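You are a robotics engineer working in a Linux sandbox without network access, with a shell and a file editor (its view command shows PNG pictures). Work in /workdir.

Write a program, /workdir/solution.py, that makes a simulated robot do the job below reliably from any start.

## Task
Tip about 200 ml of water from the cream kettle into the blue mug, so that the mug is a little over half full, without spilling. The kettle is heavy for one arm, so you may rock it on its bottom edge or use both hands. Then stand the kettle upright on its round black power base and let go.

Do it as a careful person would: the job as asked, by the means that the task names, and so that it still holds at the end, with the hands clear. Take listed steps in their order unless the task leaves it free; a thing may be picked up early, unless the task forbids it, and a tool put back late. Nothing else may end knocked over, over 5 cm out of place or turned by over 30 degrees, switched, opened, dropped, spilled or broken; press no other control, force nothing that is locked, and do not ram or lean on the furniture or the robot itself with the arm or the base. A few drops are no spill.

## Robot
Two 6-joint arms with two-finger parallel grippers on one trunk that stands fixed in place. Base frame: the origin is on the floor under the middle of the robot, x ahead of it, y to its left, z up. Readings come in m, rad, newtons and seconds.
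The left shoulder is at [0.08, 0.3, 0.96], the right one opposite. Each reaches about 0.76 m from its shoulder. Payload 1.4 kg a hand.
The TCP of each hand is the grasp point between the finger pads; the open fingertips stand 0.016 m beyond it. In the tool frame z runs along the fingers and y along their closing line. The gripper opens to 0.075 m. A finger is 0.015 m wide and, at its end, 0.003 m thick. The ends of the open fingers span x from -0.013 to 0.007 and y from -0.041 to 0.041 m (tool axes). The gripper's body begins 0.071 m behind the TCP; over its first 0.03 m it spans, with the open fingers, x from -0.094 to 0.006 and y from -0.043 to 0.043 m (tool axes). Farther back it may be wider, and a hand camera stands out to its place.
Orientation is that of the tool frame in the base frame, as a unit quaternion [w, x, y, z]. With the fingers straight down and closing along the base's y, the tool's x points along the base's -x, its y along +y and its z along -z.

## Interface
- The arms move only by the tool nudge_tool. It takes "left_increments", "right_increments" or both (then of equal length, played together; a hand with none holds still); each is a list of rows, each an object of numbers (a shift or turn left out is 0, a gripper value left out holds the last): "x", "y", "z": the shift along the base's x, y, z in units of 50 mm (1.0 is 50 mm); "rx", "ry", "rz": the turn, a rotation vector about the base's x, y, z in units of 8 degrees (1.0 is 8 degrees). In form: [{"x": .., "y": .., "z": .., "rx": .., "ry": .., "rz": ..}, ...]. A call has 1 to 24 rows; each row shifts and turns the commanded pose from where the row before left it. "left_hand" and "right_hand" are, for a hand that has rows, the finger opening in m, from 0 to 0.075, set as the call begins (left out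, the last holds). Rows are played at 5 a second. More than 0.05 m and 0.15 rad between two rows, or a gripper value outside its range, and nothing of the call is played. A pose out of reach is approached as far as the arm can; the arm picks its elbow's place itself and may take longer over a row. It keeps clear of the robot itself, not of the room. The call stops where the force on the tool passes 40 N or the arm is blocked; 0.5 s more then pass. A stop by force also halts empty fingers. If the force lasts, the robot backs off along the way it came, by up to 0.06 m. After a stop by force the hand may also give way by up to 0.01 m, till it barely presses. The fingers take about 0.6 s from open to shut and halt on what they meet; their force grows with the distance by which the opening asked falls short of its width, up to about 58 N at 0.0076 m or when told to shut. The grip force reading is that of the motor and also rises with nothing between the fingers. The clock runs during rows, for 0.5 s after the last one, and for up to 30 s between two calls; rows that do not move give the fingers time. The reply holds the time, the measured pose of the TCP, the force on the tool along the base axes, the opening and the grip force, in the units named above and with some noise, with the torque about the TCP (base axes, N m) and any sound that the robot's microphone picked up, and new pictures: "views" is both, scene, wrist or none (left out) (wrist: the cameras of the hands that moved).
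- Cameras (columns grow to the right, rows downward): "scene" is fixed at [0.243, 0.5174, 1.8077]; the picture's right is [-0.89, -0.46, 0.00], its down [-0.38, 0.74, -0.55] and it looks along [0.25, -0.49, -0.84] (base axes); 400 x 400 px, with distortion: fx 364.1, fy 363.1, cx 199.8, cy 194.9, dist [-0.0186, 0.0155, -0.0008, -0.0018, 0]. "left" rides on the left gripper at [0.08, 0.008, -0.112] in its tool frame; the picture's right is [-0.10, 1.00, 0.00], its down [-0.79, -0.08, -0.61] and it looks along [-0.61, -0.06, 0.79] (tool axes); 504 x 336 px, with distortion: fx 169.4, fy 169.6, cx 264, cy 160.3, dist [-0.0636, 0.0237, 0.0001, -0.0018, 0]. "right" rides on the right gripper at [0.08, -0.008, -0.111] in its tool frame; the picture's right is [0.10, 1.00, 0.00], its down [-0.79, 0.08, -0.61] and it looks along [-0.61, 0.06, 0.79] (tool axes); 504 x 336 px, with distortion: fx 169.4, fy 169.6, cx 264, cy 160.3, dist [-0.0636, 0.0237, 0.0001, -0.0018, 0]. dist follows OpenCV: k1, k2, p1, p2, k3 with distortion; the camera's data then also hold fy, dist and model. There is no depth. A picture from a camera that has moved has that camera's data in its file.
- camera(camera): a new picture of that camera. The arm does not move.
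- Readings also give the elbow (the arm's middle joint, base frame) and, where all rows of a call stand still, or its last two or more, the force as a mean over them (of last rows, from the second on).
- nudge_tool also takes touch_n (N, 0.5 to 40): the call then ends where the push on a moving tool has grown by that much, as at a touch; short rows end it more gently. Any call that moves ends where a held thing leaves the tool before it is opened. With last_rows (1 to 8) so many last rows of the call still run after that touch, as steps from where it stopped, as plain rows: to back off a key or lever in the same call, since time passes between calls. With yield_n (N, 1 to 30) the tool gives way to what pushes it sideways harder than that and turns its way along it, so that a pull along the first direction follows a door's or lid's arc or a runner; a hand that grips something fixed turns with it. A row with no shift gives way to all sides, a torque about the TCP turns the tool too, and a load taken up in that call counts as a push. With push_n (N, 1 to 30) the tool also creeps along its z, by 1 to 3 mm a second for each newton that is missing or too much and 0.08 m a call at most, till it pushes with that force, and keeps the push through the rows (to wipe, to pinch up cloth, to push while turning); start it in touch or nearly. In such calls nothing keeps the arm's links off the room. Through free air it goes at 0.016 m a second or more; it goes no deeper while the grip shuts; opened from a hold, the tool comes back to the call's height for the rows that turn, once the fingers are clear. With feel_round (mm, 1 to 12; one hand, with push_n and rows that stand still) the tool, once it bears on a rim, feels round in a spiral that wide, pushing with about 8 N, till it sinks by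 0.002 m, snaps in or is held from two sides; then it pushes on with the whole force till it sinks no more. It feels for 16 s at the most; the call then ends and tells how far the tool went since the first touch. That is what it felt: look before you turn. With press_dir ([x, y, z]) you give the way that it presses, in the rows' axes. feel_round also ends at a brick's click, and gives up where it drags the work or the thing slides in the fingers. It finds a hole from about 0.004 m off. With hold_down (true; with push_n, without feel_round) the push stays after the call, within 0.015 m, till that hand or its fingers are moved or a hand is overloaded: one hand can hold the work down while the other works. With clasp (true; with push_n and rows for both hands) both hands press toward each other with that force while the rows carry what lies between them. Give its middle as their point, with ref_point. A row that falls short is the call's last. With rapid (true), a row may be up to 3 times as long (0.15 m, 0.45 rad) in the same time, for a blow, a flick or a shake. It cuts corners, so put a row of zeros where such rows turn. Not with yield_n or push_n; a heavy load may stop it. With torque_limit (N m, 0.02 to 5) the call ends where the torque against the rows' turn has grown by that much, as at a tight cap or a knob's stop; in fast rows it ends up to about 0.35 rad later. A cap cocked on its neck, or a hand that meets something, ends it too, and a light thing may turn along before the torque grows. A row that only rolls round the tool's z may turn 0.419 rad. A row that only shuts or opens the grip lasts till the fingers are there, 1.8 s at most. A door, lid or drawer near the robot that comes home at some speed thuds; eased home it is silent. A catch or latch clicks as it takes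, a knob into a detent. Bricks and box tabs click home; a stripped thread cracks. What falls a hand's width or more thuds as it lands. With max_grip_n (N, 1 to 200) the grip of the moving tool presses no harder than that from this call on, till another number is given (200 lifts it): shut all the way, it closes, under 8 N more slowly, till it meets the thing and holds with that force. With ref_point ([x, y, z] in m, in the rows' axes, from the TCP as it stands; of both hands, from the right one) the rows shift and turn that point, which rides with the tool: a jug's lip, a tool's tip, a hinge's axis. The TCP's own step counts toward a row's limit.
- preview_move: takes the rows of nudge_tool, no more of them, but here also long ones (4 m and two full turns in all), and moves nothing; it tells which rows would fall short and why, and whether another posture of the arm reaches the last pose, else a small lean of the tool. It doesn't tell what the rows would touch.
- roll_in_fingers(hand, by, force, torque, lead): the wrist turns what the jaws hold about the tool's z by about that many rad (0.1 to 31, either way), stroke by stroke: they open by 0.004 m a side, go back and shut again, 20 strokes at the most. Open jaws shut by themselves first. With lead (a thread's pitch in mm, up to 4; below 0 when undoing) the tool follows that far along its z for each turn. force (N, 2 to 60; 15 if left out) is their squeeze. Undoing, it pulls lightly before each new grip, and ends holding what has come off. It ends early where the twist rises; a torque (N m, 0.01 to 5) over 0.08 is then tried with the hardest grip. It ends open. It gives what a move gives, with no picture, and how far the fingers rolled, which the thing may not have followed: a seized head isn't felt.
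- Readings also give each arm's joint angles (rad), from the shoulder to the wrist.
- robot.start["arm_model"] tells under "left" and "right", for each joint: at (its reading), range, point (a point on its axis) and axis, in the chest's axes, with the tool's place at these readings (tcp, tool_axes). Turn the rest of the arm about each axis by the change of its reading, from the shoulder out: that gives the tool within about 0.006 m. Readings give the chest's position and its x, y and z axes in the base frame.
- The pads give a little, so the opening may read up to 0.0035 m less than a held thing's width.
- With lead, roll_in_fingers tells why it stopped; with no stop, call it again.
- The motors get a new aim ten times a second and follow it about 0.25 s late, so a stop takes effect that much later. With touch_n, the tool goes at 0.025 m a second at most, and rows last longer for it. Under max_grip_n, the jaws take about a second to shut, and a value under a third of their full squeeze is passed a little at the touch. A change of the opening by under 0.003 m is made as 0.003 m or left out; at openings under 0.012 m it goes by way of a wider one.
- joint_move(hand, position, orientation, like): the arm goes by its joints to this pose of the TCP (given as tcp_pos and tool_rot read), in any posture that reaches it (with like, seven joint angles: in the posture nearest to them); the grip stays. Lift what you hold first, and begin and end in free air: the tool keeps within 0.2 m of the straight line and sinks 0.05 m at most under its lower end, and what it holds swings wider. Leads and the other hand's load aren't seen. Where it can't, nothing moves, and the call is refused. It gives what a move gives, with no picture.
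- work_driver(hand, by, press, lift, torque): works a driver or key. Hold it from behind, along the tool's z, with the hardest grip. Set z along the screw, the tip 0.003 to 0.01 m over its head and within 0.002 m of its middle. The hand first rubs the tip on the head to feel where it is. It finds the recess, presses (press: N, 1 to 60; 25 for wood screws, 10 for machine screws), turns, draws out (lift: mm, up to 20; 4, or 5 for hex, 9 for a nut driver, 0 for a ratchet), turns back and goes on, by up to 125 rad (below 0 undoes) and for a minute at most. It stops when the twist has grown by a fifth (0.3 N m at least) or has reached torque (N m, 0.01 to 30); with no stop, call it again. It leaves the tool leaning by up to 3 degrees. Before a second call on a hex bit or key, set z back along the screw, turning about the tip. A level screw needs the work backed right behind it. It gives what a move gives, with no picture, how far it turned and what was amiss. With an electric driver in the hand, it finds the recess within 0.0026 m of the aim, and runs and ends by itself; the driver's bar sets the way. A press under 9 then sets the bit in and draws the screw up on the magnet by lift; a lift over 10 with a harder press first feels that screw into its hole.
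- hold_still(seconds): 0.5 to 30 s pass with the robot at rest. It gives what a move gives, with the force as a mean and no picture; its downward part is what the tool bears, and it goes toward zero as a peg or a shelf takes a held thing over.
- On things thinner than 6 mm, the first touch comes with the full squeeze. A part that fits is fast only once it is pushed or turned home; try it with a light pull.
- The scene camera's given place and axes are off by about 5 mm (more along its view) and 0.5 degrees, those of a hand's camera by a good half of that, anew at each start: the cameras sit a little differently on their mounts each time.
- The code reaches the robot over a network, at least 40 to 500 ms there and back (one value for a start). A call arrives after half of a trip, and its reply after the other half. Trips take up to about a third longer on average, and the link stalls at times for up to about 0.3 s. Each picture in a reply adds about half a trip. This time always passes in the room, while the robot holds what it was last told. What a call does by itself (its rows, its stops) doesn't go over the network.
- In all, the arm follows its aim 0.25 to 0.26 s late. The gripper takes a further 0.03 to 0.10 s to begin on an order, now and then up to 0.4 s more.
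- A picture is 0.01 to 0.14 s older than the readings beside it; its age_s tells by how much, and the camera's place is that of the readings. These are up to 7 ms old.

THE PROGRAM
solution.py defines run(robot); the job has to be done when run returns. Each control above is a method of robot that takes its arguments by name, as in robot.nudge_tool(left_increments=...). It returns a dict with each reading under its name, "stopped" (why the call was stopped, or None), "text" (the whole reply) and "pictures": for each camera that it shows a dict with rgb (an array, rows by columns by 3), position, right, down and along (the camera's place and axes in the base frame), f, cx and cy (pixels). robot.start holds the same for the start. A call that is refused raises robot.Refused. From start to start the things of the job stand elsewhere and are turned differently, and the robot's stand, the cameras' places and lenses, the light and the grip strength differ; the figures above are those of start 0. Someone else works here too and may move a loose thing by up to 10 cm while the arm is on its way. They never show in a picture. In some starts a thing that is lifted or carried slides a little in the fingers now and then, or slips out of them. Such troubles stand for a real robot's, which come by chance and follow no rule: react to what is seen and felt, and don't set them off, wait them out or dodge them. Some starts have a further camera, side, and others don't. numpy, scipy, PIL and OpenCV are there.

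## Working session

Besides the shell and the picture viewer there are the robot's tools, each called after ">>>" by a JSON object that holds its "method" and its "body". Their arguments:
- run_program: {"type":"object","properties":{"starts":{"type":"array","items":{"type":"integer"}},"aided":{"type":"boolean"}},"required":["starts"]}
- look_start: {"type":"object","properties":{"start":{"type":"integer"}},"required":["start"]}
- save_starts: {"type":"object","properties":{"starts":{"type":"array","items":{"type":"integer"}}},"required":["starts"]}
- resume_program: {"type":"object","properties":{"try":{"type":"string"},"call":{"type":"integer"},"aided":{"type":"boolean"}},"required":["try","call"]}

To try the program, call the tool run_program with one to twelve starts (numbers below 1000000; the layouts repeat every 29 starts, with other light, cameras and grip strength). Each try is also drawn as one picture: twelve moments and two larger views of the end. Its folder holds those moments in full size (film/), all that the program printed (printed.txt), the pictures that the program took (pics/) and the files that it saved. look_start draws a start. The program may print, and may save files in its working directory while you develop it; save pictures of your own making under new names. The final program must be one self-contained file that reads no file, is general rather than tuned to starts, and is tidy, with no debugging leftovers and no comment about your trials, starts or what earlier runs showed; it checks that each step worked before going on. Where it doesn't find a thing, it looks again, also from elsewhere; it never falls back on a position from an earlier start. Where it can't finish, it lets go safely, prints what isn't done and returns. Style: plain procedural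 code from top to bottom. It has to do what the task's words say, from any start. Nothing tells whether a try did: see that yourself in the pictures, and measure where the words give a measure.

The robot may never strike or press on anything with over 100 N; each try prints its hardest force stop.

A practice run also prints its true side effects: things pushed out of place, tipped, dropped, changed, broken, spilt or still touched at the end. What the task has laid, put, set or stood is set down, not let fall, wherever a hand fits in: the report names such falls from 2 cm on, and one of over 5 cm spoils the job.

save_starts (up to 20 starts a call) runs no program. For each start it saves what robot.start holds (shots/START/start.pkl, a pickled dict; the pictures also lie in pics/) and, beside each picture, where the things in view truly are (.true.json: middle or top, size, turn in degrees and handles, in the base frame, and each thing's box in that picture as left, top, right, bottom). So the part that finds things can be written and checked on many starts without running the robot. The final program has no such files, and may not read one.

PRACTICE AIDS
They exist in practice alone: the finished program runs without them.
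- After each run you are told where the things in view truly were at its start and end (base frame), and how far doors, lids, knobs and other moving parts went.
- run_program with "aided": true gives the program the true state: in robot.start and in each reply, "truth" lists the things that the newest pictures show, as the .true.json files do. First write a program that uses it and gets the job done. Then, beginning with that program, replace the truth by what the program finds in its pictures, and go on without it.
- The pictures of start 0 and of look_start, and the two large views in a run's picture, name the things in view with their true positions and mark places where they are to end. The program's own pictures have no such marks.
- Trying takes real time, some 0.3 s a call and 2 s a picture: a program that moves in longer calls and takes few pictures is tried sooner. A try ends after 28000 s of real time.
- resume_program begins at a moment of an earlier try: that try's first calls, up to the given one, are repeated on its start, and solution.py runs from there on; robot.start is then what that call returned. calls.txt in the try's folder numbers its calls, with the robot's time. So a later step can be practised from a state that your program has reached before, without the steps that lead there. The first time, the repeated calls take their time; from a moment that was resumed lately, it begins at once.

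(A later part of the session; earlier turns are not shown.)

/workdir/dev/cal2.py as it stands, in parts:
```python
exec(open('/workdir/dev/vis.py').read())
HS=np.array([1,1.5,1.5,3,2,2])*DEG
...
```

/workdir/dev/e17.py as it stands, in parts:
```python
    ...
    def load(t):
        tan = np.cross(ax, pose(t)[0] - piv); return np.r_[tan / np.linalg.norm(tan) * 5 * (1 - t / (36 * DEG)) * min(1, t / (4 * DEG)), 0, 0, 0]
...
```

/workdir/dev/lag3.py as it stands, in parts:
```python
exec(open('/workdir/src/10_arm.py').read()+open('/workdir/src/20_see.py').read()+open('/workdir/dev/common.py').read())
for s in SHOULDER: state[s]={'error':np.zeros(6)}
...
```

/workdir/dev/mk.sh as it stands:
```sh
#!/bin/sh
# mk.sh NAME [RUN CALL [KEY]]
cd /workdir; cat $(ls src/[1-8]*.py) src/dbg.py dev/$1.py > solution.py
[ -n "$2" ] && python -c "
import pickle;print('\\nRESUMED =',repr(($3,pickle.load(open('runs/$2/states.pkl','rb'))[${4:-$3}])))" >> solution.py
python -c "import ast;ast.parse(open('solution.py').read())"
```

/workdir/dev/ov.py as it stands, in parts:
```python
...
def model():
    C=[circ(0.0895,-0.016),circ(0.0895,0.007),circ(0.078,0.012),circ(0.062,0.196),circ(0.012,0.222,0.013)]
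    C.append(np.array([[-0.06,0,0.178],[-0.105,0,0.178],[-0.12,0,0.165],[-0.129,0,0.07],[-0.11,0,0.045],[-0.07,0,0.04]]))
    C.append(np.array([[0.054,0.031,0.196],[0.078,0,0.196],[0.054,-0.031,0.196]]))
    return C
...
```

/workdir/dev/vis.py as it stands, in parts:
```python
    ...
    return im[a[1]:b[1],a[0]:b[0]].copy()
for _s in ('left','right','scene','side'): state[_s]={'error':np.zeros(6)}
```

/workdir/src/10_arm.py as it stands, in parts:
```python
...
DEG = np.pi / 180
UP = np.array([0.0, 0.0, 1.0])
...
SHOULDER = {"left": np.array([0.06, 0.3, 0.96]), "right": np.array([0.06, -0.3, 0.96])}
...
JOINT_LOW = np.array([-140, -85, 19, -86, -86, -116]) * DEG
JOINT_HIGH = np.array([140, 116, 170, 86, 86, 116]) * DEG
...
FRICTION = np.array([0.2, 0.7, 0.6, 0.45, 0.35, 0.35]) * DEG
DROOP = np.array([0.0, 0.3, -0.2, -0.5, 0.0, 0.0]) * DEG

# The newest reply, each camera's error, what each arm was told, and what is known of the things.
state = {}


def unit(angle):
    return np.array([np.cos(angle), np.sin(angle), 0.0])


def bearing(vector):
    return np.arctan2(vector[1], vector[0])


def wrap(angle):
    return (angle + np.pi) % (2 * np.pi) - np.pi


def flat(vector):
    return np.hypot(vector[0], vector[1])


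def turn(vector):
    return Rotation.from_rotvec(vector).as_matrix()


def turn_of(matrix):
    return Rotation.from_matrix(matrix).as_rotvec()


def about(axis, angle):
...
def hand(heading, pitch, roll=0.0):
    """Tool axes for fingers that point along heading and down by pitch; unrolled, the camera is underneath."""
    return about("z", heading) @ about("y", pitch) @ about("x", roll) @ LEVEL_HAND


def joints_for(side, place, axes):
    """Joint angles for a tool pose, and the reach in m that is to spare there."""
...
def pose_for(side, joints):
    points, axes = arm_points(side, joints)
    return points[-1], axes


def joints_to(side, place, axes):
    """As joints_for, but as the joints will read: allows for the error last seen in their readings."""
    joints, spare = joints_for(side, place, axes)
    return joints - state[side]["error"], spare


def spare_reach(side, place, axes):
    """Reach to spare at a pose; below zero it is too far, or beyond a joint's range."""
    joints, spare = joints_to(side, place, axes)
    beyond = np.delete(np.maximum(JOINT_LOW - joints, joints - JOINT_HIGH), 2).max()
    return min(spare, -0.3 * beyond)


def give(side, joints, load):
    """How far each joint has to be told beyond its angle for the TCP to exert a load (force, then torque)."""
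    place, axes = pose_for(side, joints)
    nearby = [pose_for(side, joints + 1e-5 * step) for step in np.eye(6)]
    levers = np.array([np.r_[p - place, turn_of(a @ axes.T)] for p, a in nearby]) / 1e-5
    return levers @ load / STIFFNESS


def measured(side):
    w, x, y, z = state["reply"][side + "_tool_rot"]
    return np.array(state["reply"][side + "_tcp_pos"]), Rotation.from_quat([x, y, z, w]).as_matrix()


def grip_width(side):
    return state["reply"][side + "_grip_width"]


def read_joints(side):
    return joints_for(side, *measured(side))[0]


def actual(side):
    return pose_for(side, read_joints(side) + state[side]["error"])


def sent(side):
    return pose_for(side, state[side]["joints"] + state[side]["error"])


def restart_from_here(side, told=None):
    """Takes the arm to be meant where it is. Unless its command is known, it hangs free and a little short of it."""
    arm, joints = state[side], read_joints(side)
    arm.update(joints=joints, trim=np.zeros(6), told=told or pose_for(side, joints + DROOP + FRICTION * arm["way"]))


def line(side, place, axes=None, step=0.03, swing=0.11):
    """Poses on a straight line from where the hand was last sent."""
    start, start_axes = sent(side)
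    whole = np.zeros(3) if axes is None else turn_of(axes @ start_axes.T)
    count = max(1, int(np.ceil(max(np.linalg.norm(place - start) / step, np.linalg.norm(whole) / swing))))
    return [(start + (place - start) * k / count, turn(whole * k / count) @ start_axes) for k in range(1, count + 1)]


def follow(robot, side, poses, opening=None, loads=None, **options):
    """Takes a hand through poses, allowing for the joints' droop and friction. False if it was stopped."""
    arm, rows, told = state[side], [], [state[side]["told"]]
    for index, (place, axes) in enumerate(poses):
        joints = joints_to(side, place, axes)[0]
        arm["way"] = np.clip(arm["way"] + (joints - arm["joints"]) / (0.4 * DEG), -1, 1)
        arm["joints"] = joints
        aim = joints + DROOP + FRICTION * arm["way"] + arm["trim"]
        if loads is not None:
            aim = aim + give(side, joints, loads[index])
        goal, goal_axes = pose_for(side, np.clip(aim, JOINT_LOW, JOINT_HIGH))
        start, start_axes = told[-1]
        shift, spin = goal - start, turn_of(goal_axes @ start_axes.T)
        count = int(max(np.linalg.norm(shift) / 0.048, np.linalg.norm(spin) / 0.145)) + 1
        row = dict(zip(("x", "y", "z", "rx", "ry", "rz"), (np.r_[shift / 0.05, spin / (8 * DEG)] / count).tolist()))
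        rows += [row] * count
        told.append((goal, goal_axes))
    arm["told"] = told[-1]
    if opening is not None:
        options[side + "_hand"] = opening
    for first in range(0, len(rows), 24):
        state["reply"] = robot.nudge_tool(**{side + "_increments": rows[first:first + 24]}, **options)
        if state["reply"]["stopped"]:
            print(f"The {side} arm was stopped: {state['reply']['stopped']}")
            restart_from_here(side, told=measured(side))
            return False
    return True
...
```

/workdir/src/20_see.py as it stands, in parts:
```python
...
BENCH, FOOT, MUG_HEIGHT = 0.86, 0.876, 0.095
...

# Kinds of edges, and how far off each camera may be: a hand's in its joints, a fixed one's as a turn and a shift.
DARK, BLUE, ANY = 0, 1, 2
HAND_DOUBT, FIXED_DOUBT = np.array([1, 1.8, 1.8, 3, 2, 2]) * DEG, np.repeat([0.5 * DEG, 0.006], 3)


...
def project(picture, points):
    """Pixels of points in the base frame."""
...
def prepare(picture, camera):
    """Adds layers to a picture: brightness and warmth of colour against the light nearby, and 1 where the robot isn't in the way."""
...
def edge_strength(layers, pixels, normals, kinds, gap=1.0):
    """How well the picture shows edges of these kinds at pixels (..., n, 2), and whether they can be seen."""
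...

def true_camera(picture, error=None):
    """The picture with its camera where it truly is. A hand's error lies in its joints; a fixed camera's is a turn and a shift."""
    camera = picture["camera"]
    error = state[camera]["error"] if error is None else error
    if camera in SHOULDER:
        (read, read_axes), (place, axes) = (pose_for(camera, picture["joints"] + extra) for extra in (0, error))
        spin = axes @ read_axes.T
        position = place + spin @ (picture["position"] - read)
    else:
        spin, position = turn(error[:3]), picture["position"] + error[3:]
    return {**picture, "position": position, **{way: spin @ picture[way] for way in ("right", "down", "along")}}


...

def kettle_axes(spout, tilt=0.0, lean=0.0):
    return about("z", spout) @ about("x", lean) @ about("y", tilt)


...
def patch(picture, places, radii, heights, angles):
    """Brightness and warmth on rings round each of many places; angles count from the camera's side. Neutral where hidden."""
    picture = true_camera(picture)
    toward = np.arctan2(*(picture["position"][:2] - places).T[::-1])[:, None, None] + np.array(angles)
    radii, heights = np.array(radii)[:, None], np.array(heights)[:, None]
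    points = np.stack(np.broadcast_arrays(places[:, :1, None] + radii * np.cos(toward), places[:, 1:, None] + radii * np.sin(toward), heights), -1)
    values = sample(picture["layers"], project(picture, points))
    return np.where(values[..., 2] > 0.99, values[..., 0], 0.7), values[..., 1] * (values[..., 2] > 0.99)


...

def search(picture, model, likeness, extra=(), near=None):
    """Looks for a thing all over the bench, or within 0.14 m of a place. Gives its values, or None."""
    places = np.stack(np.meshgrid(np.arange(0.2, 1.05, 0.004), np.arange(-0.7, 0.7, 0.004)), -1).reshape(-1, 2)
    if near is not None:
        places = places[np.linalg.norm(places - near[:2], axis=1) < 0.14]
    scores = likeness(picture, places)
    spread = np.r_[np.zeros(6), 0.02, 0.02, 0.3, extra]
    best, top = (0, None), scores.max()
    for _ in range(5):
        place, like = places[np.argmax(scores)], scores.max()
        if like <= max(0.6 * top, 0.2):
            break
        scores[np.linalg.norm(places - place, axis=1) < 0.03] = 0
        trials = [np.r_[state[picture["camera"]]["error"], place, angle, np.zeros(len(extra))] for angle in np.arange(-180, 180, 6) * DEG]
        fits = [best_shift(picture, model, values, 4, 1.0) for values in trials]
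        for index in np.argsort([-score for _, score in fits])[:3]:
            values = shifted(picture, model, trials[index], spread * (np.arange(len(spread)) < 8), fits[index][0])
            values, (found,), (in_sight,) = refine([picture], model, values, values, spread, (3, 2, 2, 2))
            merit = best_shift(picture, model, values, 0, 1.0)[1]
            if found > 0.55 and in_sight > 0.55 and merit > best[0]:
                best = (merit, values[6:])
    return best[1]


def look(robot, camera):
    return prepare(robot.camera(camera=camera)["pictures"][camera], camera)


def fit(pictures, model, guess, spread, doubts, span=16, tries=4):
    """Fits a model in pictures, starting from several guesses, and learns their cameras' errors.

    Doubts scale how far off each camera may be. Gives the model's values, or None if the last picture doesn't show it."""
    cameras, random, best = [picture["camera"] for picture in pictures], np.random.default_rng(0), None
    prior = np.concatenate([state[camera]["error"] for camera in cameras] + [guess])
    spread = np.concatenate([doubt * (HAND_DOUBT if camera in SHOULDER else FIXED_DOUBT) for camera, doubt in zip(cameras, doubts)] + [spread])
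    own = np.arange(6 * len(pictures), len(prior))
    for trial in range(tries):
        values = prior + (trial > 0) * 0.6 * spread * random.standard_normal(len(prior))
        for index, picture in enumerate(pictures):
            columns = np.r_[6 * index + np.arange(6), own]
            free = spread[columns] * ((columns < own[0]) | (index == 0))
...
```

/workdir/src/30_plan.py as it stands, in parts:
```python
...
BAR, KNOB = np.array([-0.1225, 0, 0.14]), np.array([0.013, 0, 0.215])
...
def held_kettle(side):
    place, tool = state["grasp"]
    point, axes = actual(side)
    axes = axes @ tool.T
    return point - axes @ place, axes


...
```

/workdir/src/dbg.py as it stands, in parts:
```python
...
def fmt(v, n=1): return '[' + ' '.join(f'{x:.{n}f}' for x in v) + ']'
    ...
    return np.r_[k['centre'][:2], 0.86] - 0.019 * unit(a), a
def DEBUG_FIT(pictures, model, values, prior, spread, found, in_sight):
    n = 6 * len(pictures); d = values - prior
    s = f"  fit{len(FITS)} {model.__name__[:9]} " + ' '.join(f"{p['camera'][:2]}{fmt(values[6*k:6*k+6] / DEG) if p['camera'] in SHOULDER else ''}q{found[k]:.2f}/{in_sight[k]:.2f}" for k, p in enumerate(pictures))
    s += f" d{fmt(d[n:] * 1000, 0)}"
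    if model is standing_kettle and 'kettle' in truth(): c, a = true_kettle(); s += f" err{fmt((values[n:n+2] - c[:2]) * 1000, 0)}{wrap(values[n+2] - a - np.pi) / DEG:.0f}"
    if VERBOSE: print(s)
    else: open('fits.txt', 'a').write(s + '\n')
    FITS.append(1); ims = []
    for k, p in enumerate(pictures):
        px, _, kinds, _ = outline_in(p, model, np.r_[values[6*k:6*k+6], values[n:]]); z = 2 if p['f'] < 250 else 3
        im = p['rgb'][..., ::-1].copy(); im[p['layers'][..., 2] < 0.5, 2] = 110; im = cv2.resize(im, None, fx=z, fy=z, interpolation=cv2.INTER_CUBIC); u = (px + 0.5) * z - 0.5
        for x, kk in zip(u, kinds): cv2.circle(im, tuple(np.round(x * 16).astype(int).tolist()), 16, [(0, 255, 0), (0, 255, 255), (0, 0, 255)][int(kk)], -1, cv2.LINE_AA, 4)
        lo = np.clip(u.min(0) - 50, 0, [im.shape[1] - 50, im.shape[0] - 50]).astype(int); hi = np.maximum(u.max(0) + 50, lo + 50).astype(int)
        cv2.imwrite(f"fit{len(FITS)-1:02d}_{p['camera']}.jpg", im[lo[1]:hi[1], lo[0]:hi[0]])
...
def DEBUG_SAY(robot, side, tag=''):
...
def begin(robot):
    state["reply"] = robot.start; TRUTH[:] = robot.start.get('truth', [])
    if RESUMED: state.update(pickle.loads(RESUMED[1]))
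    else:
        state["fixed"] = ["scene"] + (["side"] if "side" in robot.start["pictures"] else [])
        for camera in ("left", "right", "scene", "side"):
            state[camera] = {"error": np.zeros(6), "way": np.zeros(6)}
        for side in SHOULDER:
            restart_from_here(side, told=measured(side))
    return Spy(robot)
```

```bash
cd /workdir && python - <<'E'
s=open('src/10_arm.py').read()
s=s.replace('''# The newest reply, each camera's error, what each arm was told, and what is known of the things.
state = {}
''','''# Each camera's error has twelve numbers: in the joints of its arm, then a turn and a shift on its mount.
CAMERAS = {"left": np.arange(12), "right": 12 + np.arange(12), "scene": 24 + np.arange(12), "side": 36 + np.arange(12)}
HAND_DOUBT = np.r_[np.array([1, 1.8, 1.8, 3, 2, 2, 0.3, 0.3, 0.3]) * DEG, 0.002, 0.002, 0.004]
FIXED_DOUBT = np.r_[np.zeros(6), np.full(3, 0.5 * DEG), 0.005, 0.005, 0.01]

# The newest reply, the cameras' errors and the doubt in them, what each arm was told, and what is known of the things.
state = {}
''')
s=s.replace('''def joints_to(side''','''def joint_error(side):
    return state["errors"][CAMERAS[side][:6]]


def joints_to(side''').replace('state[side]["error"]','joint_error(side)')
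a=s.index('def restart_from_here')
s=s[:a]+'''def restart_from_here(side, told=None):
    """Takes the arm to be meant where it is. Unless its command is known, it hangs free and a little short of it."""
    arm, joints = state[side], read_joints(side)
    arm.update(joints=joints, told=told or pose_for(side, joints + DROOP + FRICTION * arm["way"]))


def eased(count):
    return (1 - np.cos(np.pi * np.arange(1, count + 1) / count)) / 2


def follow(robot, side, poses, opening=None, loads=None, **options):
    """Takes a hand through poses, allowing for the joints' droop and friction and for loads. False if it was stopped."""
    arm, rows = state[side], []
    for index, (place, axes) in enumerate(poses):
        joints = joints_to(side, place, axes)[0]
        arm["way"] = np.clip(arm["way"] + (joints - arm["joints"]) / (0.4 * DEG), -1, 1)
        arm["joints"] = joints
        aim = joints + DROOP + FRICTION * arm["way"]
        if loads is not None:
            aim = aim + give(side, joints, loads[index])
        (start, start_axes), (goal, goal_axes) = arm["told"], pose_for(side, np.clip(aim, JOINT_LOW, JOINT_HIGH))
        shift, spin = goal - start, turn_of(goal_axes @ start_axes.T)
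        count = int(max(np.linalg.norm(shift) / 0.048, np.linalg.norm(spin) / 0.145)) + 1
        rows += [dict(zip(("x", "y", "z", "rx", "ry", "rz"), (np.r_[shift / 0.05, spin / (8 * DEG)] / count).tolist()))] * count
        arm["told"] = goal, goal_axes
    if opening is not None:
        options[side + "_hand"] = opening
    for first in range(0, len(rows), 24):
        state["reply"] = robot.nudge_tool(**{side + "_increments": rows[first:first + 24]}, **options)
        if state["reply"]["stopped"]:
            print(f"The {side} arm was stopped: {state['reply']['stopped'][:90]}")
            restart_from_here(side, told=measured(side))
            return False
    return True


def move(robot, side, place, axes=None, pace=4 * DEG, **options):
    """A move in which the joints turn together, starting and ending gently, by pace a row on average."""
    start = state[side]["joints"] + joint_error(side)
    goal = joints_for(side, place, sent(side)[1] if axes is None else axes)[0]
    path = [pose_for(side, start + (goal - start) * share) for share in eased(int(np.abs(goal - start).max() / pace) + 2)]
    return follow(robot, side, path + path[-1:], **options)


def set_fingers(robot, side, opening, force=200, rows=5):
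    return follow(robot, side, [sent(side)] * rows, opening, max_grip_n=force)


def settle(robot, side, within=0.003):
    """In free air, shifts the command till the hand reads where it was sent."""
    for _ in range(3):
        (place, axes), (goal, goal_axes), (told, told_axes) = actual(side), sent(side), state[side]["told"]
        if np.linalg.norm(place - goal) < within:
            break
        state[side]["told"] = told + 0.7 * (place - goal), turn(0.5 * turn_of(axes @ goal_axes.T)) @ told_axes
        if not follow(robot, side, [sent(side)] * 3):
            return False
    return True
'''
open('src/10_arm.py','w').write(s)

s=open('src/20_see.py').read()
s=s.replace('''# Kinds of edges, and how far off each camera may be: a hand's in its joints, a fixed one's as a turn and a shift.
DARK, BLUE, ANY = 0, 1, 2
HAND_DOUBT, FIXED_DOUBT = np.array([1, 1.8, 1.8, 3, 2, 2]) * DEG, np.repeat([0.5 * DEG, 0.006], 3)
''','''# Kinds of edges: the thing's side of it is darker, bluer or just different.
DARK, BLUE, ANY = 0, 1, 2
''')
a=s.index('def true_camera'); b=s.index('def kettle_axes')
s=s[:a]+'''def true_camera(picture, errors):
    """The picture with its camera where it truly is."""
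    camera, error = picture["camera"], errors[CAMERAS[picture["camera"]]]
    axes = np.c_[picture["right"], picture["down"], picture["along"]]
    position, axes = picture["position"] + axes @ error[9:], axes @ turn(error[6:9])
    if camera in SHOULDER:
        (read, read_tool), (place, tool) = (pose_for(camera, picture["joints"] + extra) for extra in (0, error[:6]))
        position, axes = place + tool @ read_tool.T @ (position - read), tool @ read_tool.T @ axes
    return {**picture, "position": position, "right": axes[:, 0], "down": axes[:, 1], "along": axes[:, 2]}


def outline_in(picture, model, values):
    """A model's visible outline: its pixels, normals and kinds, and a function for how the pixels move with each value.

    The values are the cameras' errors followed by those of the model."""
    eye = true_camera(picture, values)["position"]
    parts = [outline((eye - origin) @ axes) for outline, origin, axes in model(values[48:])]
    parts = [rows[rows[:, 10] > 0] for rows in parts]

    def pixels(values, nudge=None):
        points = [origin + (rows[:, :3] + (0 if nudge is None else 0.001 * rows[:, nudge:nudge + 3])) @ axes.T
                  for rows, (_, origin, axes) in zip(parts, model(values[48:]))]
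        return project(true_camera(picture, values), np.vstack(points))

    def slopes():
        result = np.zeros((*here.shape, len(values)))
        for column in np.r_[CAMERAS[picture["camera"]], 48:len(values)]:
            result[..., column] = (pixels(values + 1e-4 * (np.arange(len(values)) == column)) - here) / 1e-4
        return result

    here = pixels(values)
    along, inward = pixels(values, 3) - here, pixels(values, 6) - here
    normals = along[:, ::-1] * [1, -1] / (np.linalg.norm(along, axis=1, keepdims=True) + 1e-9)
    normals *= np.sign((normals * inward).sum(1, keepdims=True))
    return here, normals, np.vstack(parts)[:, 9], slopes


def nearest_edges(picture, model, values, reach):
    """For each point of the outline: how far off the picture's edge is, the trust in that, whether it is in sight, and its slopes."""
    here, normals, kinds, slopes = outline_in(picture, model, values)
    offsets = np.arange(-reach, reach + 0.1, 0.25)
    strength, seen = edge_strength(picture["layers"], here + offsets[:, None, None] * normals, normals, kinds)
    best = np.argmax(strength * np.exp(-(offsets[:, None] / (2.4 * reach)) ** 2), 0)
    miss, height = offsets[best], strength[best, np.arange(len(best))]
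    trust = np.clip((height - 0.03) / 0.12, 0, 1) * seen.all(0) * (np.abs(miss) < reach)
    return miss, trust, seen.all(0), (slopes() * normals[..., None]).sum(1)


def refine(pictures, model, values, prior, doubt, reaches=(6, 4, 3, 2, 2)):
    """Pulls a model onto the edges in pictures, against a prior and the doubt (covariance) in it.

    Gives the values, the doubt that is left and, for each picture, the share of its edges found and the share in sight."""
    for reach in reaches:
        views = [nearest_edges(picture, model, values, reach) for picture in pictures]
        miss, trust, _, slopes = (np.concatenate(part) for part in zip(*views))
        step = np.zeros(len(values))
        for _ in range(4):
            weight = trust / (1 + ((miss - slopes @ step) / (0.3 * reach)) ** 2) / 2.0**2
            left = np.linalg.solve(np.eye(len(values)) + doubt @ slopes.T @ (weight[:, None] * slopes), doubt)
            step = prior - values + left @ slopes.T @ (weight * (miss - slopes @ (prior - values)))
        values = values + step
    found = [(trust * np.exp(-0.5 * (miss - slopes @ step) ** 2)).sum() / max(seen.sum(), 1) for miss, trust, seen, slopes in views]
    return values, (left + left.T) / 2, np.array(found), np.array([view[2].mean() for view in views])


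def best_shift(picture, model, values, span, step=2.0):
    """The shift in pixels, up to span, at which the outline fits the picture best, and how well it does there."""
    here, normals, kinds, _ = outline_in(picture, model, values)
    steps = np.arange(-span, span + 0.1, step)
    shifts = np.stack(np.meshgrid(steps, steps), -1).reshape(-1, 1, 2)
    strength, seen = edge_strength(picture["layers"], here + shifts, normals, kinds, 0.5 + step)
    scores = (np.minimum(strength, 0.3) - 0.1 * seen).sum(1)
    return shifts[np.argmax(scores), 0], scores.max()


def shifted(picture, model, values, doubt, shift):
    """The likeliest values that move the outline by shift pixels, and the doubt that is left."""
    slopes = outline_in(picture, model, values)[3]().mean(0)
    gain = doubt @ slopes.T @ np.linalg.inv(slopes @ doubt @ slopes.T + 0.25 * np.eye(2))
    return values + gain @ shift, doubt - gain @ slopes @ doubt


'''+s[b:]
s=s.replace("picture = true_camera(picture)\n",'picture = true_camera(picture, state["errors"])\n')
a=s.index('def search(')
s=s[:a]+'''def search(picture, model, likeness, extra=(), near=None):
    """Looks for a thing all over the bench, or within 0.14 m of a place. Gives its values, or None."""
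    places = np.stack(np.meshgrid(np.arange(0.2, 1.05, 0.004), np.arange(-0.7, 0.7, 0.004)), -1).reshape(-1, 2)
    if near is not None:
        places = places[np.linalg.norm(places - near[:2], axis=1) < 0.14]
    scores = likeness(picture, places)
    spread = np.r_[np.zeros(48), 0.02, 0.02, 0.3, extra]
    best, top = (0, None), scores.max()
    for _ in range(5):
        place, like = places[np.argmax(scores)], scores.max()
        if like <= max(0.6 * top, 0.2):
            break
        scores[np.linalg.norm(places - place, axis=1) < 0.03] = 0
        trials = [np.r_[state["errors"], place, angle, np.zeros(len(extra))] for angle in np.arange(-180, 180, 6) * DEG]
        fits = [best_shift(picture, model, values, 4, 1.0) for values in trials]
        for index in np.argsort([-score for _, score in fits])[:3]:
            values = shifted(picture, model, trials[index], np.diag(spread**2 * (np.arange(len(spread)) < 50)), fits[index][0])[0]
            values, _, (found,), (in_sight,) = refine([picture], model, values, values, np.diag(spread**2), (3, 2, 2, 2))
            merit = best_shift(picture, model, values, 0, 1.0)[1]
            if found > 0.55 and in_sight > 0.55 and merit > best[0]:
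                best = (merit, values[48:])
    return best[1]


def look(robot, camera):
    return prepare(robot.camera(camera=camera)["pictures"][camera], camera)


def fit(pictures, model, guess, spread, span=16, tries=4, learn=True):
    """Fits a model in pictures, starting from several guesses, and learns their cameras' errors.

    Gives the model's values, or None if the last picture doesn't show it."""
    prior, random, best = np.r_[state["errors"], guess], np.random.default_rng(0), None
    doubt = np.diag(np.r_[np.zeros(48), spread] ** 2)
    doubt[:48, :48] = state["doubt"] * learn
    for picture in pictures:
        if learn and picture["camera"] in SHOULDER:
            doubt[CAMERAS[picture["camera"]][:6], CAMERAS[picture["camera"]][:6]] += JOINT_PLAY**2
    for trial in range(tries):
        values, rest = random.multivariate_normal(prior, 0.3 * (trial > 0) * doubt, check_valid="ignore"), doubt
        for picture in pictures:
            values, rest = shifted(picture, model, values, rest, best_shift(picture, model, values, span)[0])
        values, rest, found, in_sight = refine(pictures, model, values, prior, doubt)
        if best is None or found @ in_sight > best[2] @ best[3]:
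            best = values, rest, found, in_sight
        if best[2].min() > 0.75:
            break
    values, rest, found, in_sight = best
    DEBUG_FIT(pictures, model, values, prior, found, in_sight)
    if found[-1] < 0.45 or in_sight[-1] < 0.25:
        return None
    if learn:
        state["errors"], state["doubt"] = values[:48], rest[:48, :48]
    return values[48:]
'''
open('src/20_see.py','w').write(s)
s=open('src/10_arm.py').read()
s=s.replace("FIXED_DOUBT = np.r_[np.zeros(6), np.full(3, 0.5 * DEG), 0.005, 0.005, 0.01]\n","FIXED_DOUBT = np.r_[np.zeros(6), np.full(3, 0.5 * DEG), 0.005, 0.005, 0.01]\nJOINT_PLAY = 0.25 * DEG\n")
open('src/10_arm.py','w').write(s)

s=open('src/dbg.py').read()
s=s.replace("def DEBUG_FIT(pictures, model, values, prior, spread, found, in_sight):\n    n = 6 * len(pictures)","def DEBUG_FIT(pictures, model, values, prior, found, in_sight):\n    n = 48").replace("fmt(values[6*k:6*k+6] / DEG)","fmt(values[CAMERAS[p['camera']][:6]] / DEG)").replace("np.r_[values[6*k:6*k+6], values[n:]]","values")
s=s.replace('''        for camera in ("left", "right", "scene", "side"):
            state[camera] = {"error": np.zeros(6), "way": np.zeros(6)}
        for side in SHOULDER:
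''','''        state["errors"], state["doubt"] = np.zeros(48), np.diag(np.r_[HAND_DOUBT, HAND_DOUBT, FIXED_DOUBT, FIXED_DOUBT] ** 2)
        for side in SHOULDER:
            state[side] = {"way": np.zeros(6)}
''')
open('src/dbg.py','w').write(s)
s=open('dev/vis.py').read()
s=s.replace("for _s in ('left','right','scene','side'): state[_s]={'error':np.zeros(6)}","""def reset(): state['errors'],state['doubt']=np.zeros(48),np.diag(np.r_[HAND_DOUBT,HAND_DOUBT,FIXED_DOUBT,FIXED_DOUBT]**2)
reset()
LAST={}
def DEBUG_FIT(*a): LAST['fit']=a""")
open('dev/vis.py','w').write(s)
E
cat > dev/ekf.py <<'E'
exec(open('/workdir/dev/vis.py').read())
import time
for s in (1,2,6,12):
    reset(); d,T=load(s); state['reply']=d; sc=prepare(d['pictures']['scene'],'scene')
    k=search(sc,standing_kettle,kettle_likeness,(0.003,0.003))
    D,c,a=pickle.load(open(f'/workdir/runs/038_start{s}/looks.pkl','rb'))
    print(s,'scene err',((k[:2]-c[:2])*1000).round(0))
    for n,i in enumerate((8,4,8,3,1,0,2)):
        raw,rep,way=D[i]; state['reply']=rep; pic=prepare(raw,'left'); t=time.time(); before=state['errors'].copy()
        v=fit([sc,pic],standing_kettle,k,[0.03,0.03,0.15,0.003,0.003],44 if n==0 else 16,8 if n==0 else 4)
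        q=LAST['fit'][4]
        if v is None: print('none',q); continue
        J=np.array([-16,58,30,-3,10,0])*DEG; e=state['errors']
        print('  ',i,(e[:6]/DEG).round(1),(e[9:12]*1000).round(0),((v[:2]-c[:2])*1000).round(0),round(wrap(v[2]-a-np.pi)/DEG),q.round(2),'rel',((pose_for('left',J+e[:6])[0]-pose_for('left',J)[0]-np.r_[v[:2]-c[:2],0])*1000).round(0),f'{time.time()-t:.1f}s'); k=v
E
python dev/ekf.py
```

```text
1 scene err [-2. -1.]
   8 [ 0.3  1.5  1.1  2.6  0.  -0.7] [ 0. -0.  0.] [-5. -3.] 0 [0.84 0.9 ] rel [  9.   6. -40.] 0.2s
   4 [ 0.2  0.9  0.3  4.3  0.2 -0.7] [ 1. -1.  2.] [-13.  -0.] 0 [0.83 0.84] rel [ 14.   2. -32.] 0.1s
   8 [ 0.2  0.9  0.4  4.8  0.  -0.6] [ 1. -1.  2.] [-13.  -0.] 0 [0.84 0.91] rel [ 13.   2. -34.] 0.2s
   3 [ 0.4  1.2  0.1  5.3 -0.3 -0. ] [ 1. -1.  2.] [-14.  -1.] 1 [0.83 0.8 ] rel [ 15.   5. -37.] 0.2s
   1 [ 0.5  1.3 -0.   5.3 -0.2  0.1] [ 1. -1.  2.] [-14.  -1.] 1 [0.84 0.81] rel [ 16.   7. -38.] 0.2s
   0 [ 0.6  1.2 -0.2  5.5 -0.2  0.1] [ 1. -1.  2.] [-14.  -1.] 0 [0.84 0.87] rel [ 16.   8. -36.] 0.2s
   2 [ 0.6  1.6 -0.8  6.1 -0.2  0.2] [ 1. -1.  2.] [-14.  -1.] 0 [0.84 0.6 ] rel [ 16.   8. -39.] 0.6s
2 scene err [-12.   3.]
   8 [ 0.5  1.1  1.   2.5  0.8 -0.9] [ 0. -0.  0.] [-11.   2.] 0 [0.85 0.9 ] rel [ 15.   5. -32.] 0.2s
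   4 [-0.2  0.3  0.6  4.   1.7 -2. ] [ 1. -0.  3.] [-16.   7.] 0 [0.84 0.82] rel [ 15.  -6. -26.] 0.1s
   8 [-0.1  0.2  0.8  4.1  1.8 -2.1] [ 1. -1.  4.] [-15.   8.] 0 [0.84 0.9 ] rel [ 14.  -5. -27.] 0.1s
   3 [ 0.2  0.4  0.6  4.5  1.4 -1.6] [ 1. -1.  4.] [-16.   6.] 1 [0.84 0.81] rel [ 16.  -1. -29.] 0.1s
   1 [ 0.3  0.6  0.4  4.5  1.4 -1.6] [ 1. -1.  4.] [-16.   6.] 1 [0.85 0.76] rel [ 16.   0. -29.] 0.1s
   0 [ 0.3  0.5  0.3  4.5  1.4 -1.6] [ 1. -1.  5.] [-15.   6.] 1 [0.85 0.88] rel [ 16.   0. -28.] 0.1s
   2 [ 0.3  0.7 -0.   4.9  1.4 -1.6] [ 1. -1.  5.] [-15.   7.] 0 [0.86 0.64] rel [ 16.   0. -29.] 0.5s
6 scene err [ 7. -6.]
   8 [-0.2  0.5  0.1  0.6  1.8  2. ] [-0.  0.  0.] [4. 1.] 0 [0.71 0.8 ] rel [ -2.   3. -10.] 1.4s
   4 [-0.4  0.3 -0.3  1.5  2.2  1.6] [ 0. -0.  1.] [1. 4.] 1 [0.72 0.89] rel [-1. -1. -8.] 0.6s
   8 [-0.4  0.3 -0.4  1.7  2.4  1.7] [0. 0. 1.] [1. 4.] 0 [0.72 0.81] rel [-1. -1. -8.] 0.6s
   3 [-0.3  0.7 -0.8  2.2  2.1  2.1] [-1.  0.  1.] [-1.  5.] 0 [0.72 0.81] rel [  1.  -1. -11.] 0.6s
   1 [-0.1  0.6 -0.7  2.2  2.2  2.1] [-1.  0. -0.] [-1.  5.] 0 [0.73 0.8 ] rel [  2.   2. -11.] 0.6s
   0 [-0.1  0.6 -0.7  2.2  2.2  2.2] [-1.  0.  0.] [-1.  5.] 1 [0.72 0.76] rel [  2.   1. -10.] 0.6s
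   2 [-0.1  0.6 -0.7  2.3  2.2  2.2] [-1.  0. -0.] [-2.  5.] 1 [0.72 0.66] rel [  2.   1. -12.] 0.4s
12 scene err [ 5. -2.]
   8 [ 0.1 -0.2  0.   0.1 -0.3 -0.9] [-0. -0. -0.] [ 4. -5.] 0 [0.76 0.9 ] rel [-4.  5.  2.] 0.1s
   4 [-0.3  0.  -0.3  0.5  0.3 -1.5] [ 0. -0. -1.] [ 1. -4.] 0 [0.77 0.81] rel [-2.  0. -0.] 0.1s
   8 [-0.4 -0.  -0.3  0.5  0.4 -1.6] [ 0. -0. -2.] [ 1. -4.] 0 [0.77 0.9 ] rel [-3. -1.  1.] 0.1s
   3 [-0.3  0.3 -0.5  0.7  0.  -1.4] [-0. -0. -2.] [ 0. -5.] 0 [0.77 0.83] rel [-1.  1. -3.] 0.1s
   1 [-0.2  0.3 -0.4  0.7  0.1 -1.3] [-0. -0. -3.] [ 0. -5.] 0 [0.77 0.76] rel [-1.  2. -3.] 0.1s
   0 [-0.2  0.2 -0.4  0.7  0.1 -1.4] [-0. -0. -3.] [-0. -5.] 0 [0.78 0.83] rel [-0.  2. -1.] 0.1s
   2 [-0.2  0.1 -0.2  0.6  0.1 -1.4] [-0. -0. -3.] [-1. -5.] 0 [0.78 0.67] rel [ 0.  2. -2.] 0.4s
```

```bash
cd /workdir && cat > src/40_take.py <<'E'


def park(robot, side, swing=35 * DEG):
    """Folds an arm up and out of the way."""
    swing *= np.sign(SHOULDER[side][1])
    place = sent(side)[0]
    if place[2] < BENCH + 0.11:
        move(robot, side, np.r_[place[:2], BENCH + 0.12])
    return move(robot, side, SHOULDER[side] + 0.27 * unit(swing) + 0.16 * UP, hand(swing, 50 * DEG))


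def find(robot, model, likeness, extra=(), near=None):
    """Searches the fixed cameras' pictures for a thing. Gives its values and the picture that showed it."""
    for camera in state["fixed"]:
        picture = look(robot, camera)
        values = search(picture, model, likeness, extra, near)
        if values is not None:
            return values, picture
    return None, None


def find_anywhere(robot, model, likeness, extra=(), free=tuple(SHOULDER)):
    """As find; if need be, it moves the free arms out of the way and looks with their cameras too."""
    values = find(robot, model, likeness, extra)[0]
    for swing in (70 * DEG, -15 * DEG, 15 * DEG):
        for side in free:
            if values is None and park(robot, side, swing):
                values = find(robot, model, likeness, extra)[0]
            if values is None:
                values = search(look(robot, side), model, likeness, extra)
    return values


def kettle_pose():
    x, y, spout = state["kettle"][:3]
    return np.array([x, y, FOOT]), kettle_axes(spout)


def sight_kettle(robot, side):
    """Finds the standing kettle anew, and where this hand truly is beside it."""
    values, picture = find(robot, standing_kettle, kettle_likeness, (0.003, 0.003), state["kettle"])
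    pictures = ([] if values is None else [picture]) + [look(robot, side)]
    values = fit(pictures, standing_kettle, state["kettle"] if values is None else values, [0.02, 0.02, 0.15, 0.003, 0.003],
                 16 if joint_error(side).any() else 44, 8)
    if values is not None:
        state["kettle"] = values
    return values is not None


def sight_kettle_closely(robot, side):
    """From just short of a grasp: False if the kettle isn't where it was."""
    values = fit([look(robot, side)], standing_kettle, state["kettle"], [0.004, 0.004, 0.02, 0, 0], 10)
    if values is not None:
        state["kettle"] = values
    return values is not None


def face_kettle(robot, side):
    """Looks at the kettle from well back, and from elsewhere if that fails."""
    for aside in (0, 20, -20):
        centre = kettle_pose()[0]
        heading = bearing(centre - SHOULDER[side]) + aside * DEG
        move(robot, side, centre - 0.3 * unit(heading) + 0.24 * UP, hand(heading, 45 * DEG), opening=0.06)
        settle(robot, side, 0.008)
        if sight_kettle(robot, side):
            return True
        park(robot, side)
        values = find_anywhere(robot, standing_kettle, kettle_likeness, (0.003, 0.003))
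        if values is None:
            break
        state["kettle"] = values
    return False


def wanted_turn(side):
    """The turn that brings the handle round to where this hand can take it."""
    return wrap(bearing(kettle_pose()[0] - SHOULDER[side]) + 58 * DEG - state["kettle"][2])


def knob_stroke(side):
    """The grasp on the knob and the turn that the arm's reach allows in one go. At full stretch the fingertips have to do."""
    (centre, axes), angle, choices = kettle_pose(), wanted_turn(side), []
    knob = centre + axes @ KNOB
    for half in np.linspace(min(abs(angle) / 2, 30 * DEG), min(abs(angle) / 2, 8 * DEG), 8):
        for short in (0, 0.003, 0.006, 0.009):
            tool, spin = hand(bearing(knob - SHOULDER[side]) - np.sign(angle) * half, -7 * DEG), about("z", 2 * np.sign(angle) * half)
            place = knob - short * tool[:, 2]
            spare = min(spare_reach(side, place, tool), spare_reach(side, centre + spin @ (place - centre), spin @ tool))
            choices.append((0.02 * half - 0.6 * short + min(spare, 0.01) + min(spare, 0.002), place, tool, 2 * np.sign(angle) * half))
    return max(choices, key=lambda choice: choice[0])[1:]


def let_go(robot, side, opening):
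    """Opens the fingers once the arm has stopped pushing."""
    for _ in range(4):
        restart_from_here(side, told=state[side]["told"])
        follow(robot, side, [sent(side)] * 3)
        set_fingers(robot, side, opening)
        if grip_width(side) > opening - 0.008:
            break


def turn_once(robot, side):
    """Takes the lid's knob and turns the kettle on its base by one stroke."""
    place, axes, angle = knob_stroke(side)
    heading, before = bearing(axes[:, 2]), kettle_pose()[0]
    move(robot, side, place - 0.15 * unit(heading) + 0.035 * UP, hand(heading, 27 * DEG))
    if not sight_kettle(robot, side) or flat(kettle_pose()[0] - before) > 0.025:
        return
    place, axes, angle = knob_stroke(side)
    if move(robot, side, place - 0.07 * unit(heading) + 0.035 * UP, axes, 3 * DEG) and settle(robot, side) and sight_kettle_closely(robot, side):
        place, axes, angle = knob_stroke(side)
        if move(robot, side, place - 0.015 * unit(heading) + 0.012 * UP, axes, 2 * DEG) and move(robot, side, place, axes, 1.5 * DEG):
            settle(robot, side, 0.004)
            set_fingers(robot, side, 0.0, 35, 7)
            DEBUG_SAY(robot, side, f"knob spare {spare_reach(side, place, axes) * 1000:.0f} turn {angle / DEG:.0f}")
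            if 0.008 < grip_width(side) < 0.028:
                centre, shares = kettle_pose()[0], np.r_[eased(int(abs(angle) / (3 * DEG)) + 2), 1, 1]
                spins = [about("z", angle * share) for share in shares]
                follow(robot, side, [(centre + spin @ (place - centre), spin @ axes) for spin in spins],
                       loads=[np.r_[0, 0, 0, 0, 0, 0.3 * np.sign(angle)]] * len(spins))
                DEBUG_SAY(robot, side, "turned")
            let_go(robot, side, 0.06)
    place, axes = sent(side)
    move(robot, side, place + 0.02 * UP - 0.025 * axes[:, 2], pace=2 * DEG)
    move(robot, side, place + 0.03 * UP - 0.11 * axes[:, 2], pace=3 * DEG)


def turn_kettle(robot, side):
    for _ in range(8):
        if not face_kettle(robot, side):
            return False
        DEBUG_SAY(robot, side, f"face {wanted_turn(side) / DEG:.0f}")
        if abs(wanted_turn(side)) < 9 * DEG:
            return True
        turn_once(robot, side)
    return abs(wanted_turn(side)) < 25 * DEG


def handle_grasp():
    origin, axes = kettle_pose()
    return origin + axes @ BAR, axes @ hand(-85 * DEG, -5 * DEG)


def note_grasp(side, origin, axes):
    place, tool = actual(side)
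    state["grasp"] = axes.T @ (place - origin), axes.T @ tool


def see_grasp(robot, side):
    """Measures in the hand's own picture how the kettle sits in the fingers."""
    origin, axes = held_kettle(side)

    def kettle_in_hand(values):
        turned = axes @ turn(values[3:])
        return [(kettle_outline, origin + axes @ BAR + values[:3] - turned @ BAR, turned)]

    values = fit([look(robot, side)], kettle_in_hand, np.zeros(6), np.repeat([0.005, 4 * DEG], 3), learn=False)
    if values is not None:
        note_grasp(side, *kettle_in_hand(values)[0][1:])
    return values is not None


def take_handle(robot, side):
    """Takes the handle from the side, one finger between it and the kettle."""
    before, axes = handle_grasp()
    heading = bearing(axes[:, 2])
    move(robot, side, before - 0.14 * unit(heading) + 0.08 * UP, hand(heading + 10 * DEG, 30 * DEG), opening=0.05)
    if not sight_kettle(robot, side) or flat(handle_grasp()[0] - before) > 0.025:
        return False
    place, axes = handle_grasp()
    if (move(robot, side, place - 0.07 * axes[:, 2] + 0.05 * UP, axes) and move(robot, side, place - 0.055 * axes[:, 2], pace=2 * DEG)
            and settle(robot, side) and sight_kettle_closely(robot, side)):
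        place, axes = handle_grasp()
        if move(robot, side, place - 0.04 * axes[:, 2], axes) and move(robot, side, place, pace=2 * DEG) and settle(robot, side):
            set_fingers(robot, side, 0.0, rows=6)
            DEBUG_SAY(robot, side, "handle")
            note_grasp(side, *kettle_pose())
            if 0.017 < grip_width(side) < 0.027 and see_grasp(robot, side):
                return True
            let_go(robot, side, 0.05)
    leave_handle(robot, side)
    return False


def leave_handle(robot, side):
    place, axes = sent(side)
    move(robot, side, place - 0.055 * axes[:, 2], pace=2 * DEG)
    move(robot, side, place - 0.09 * axes[:, 2] + 0.11 * UP)
E
sh dev/mk.sh e24
```

```text
(no output)
```

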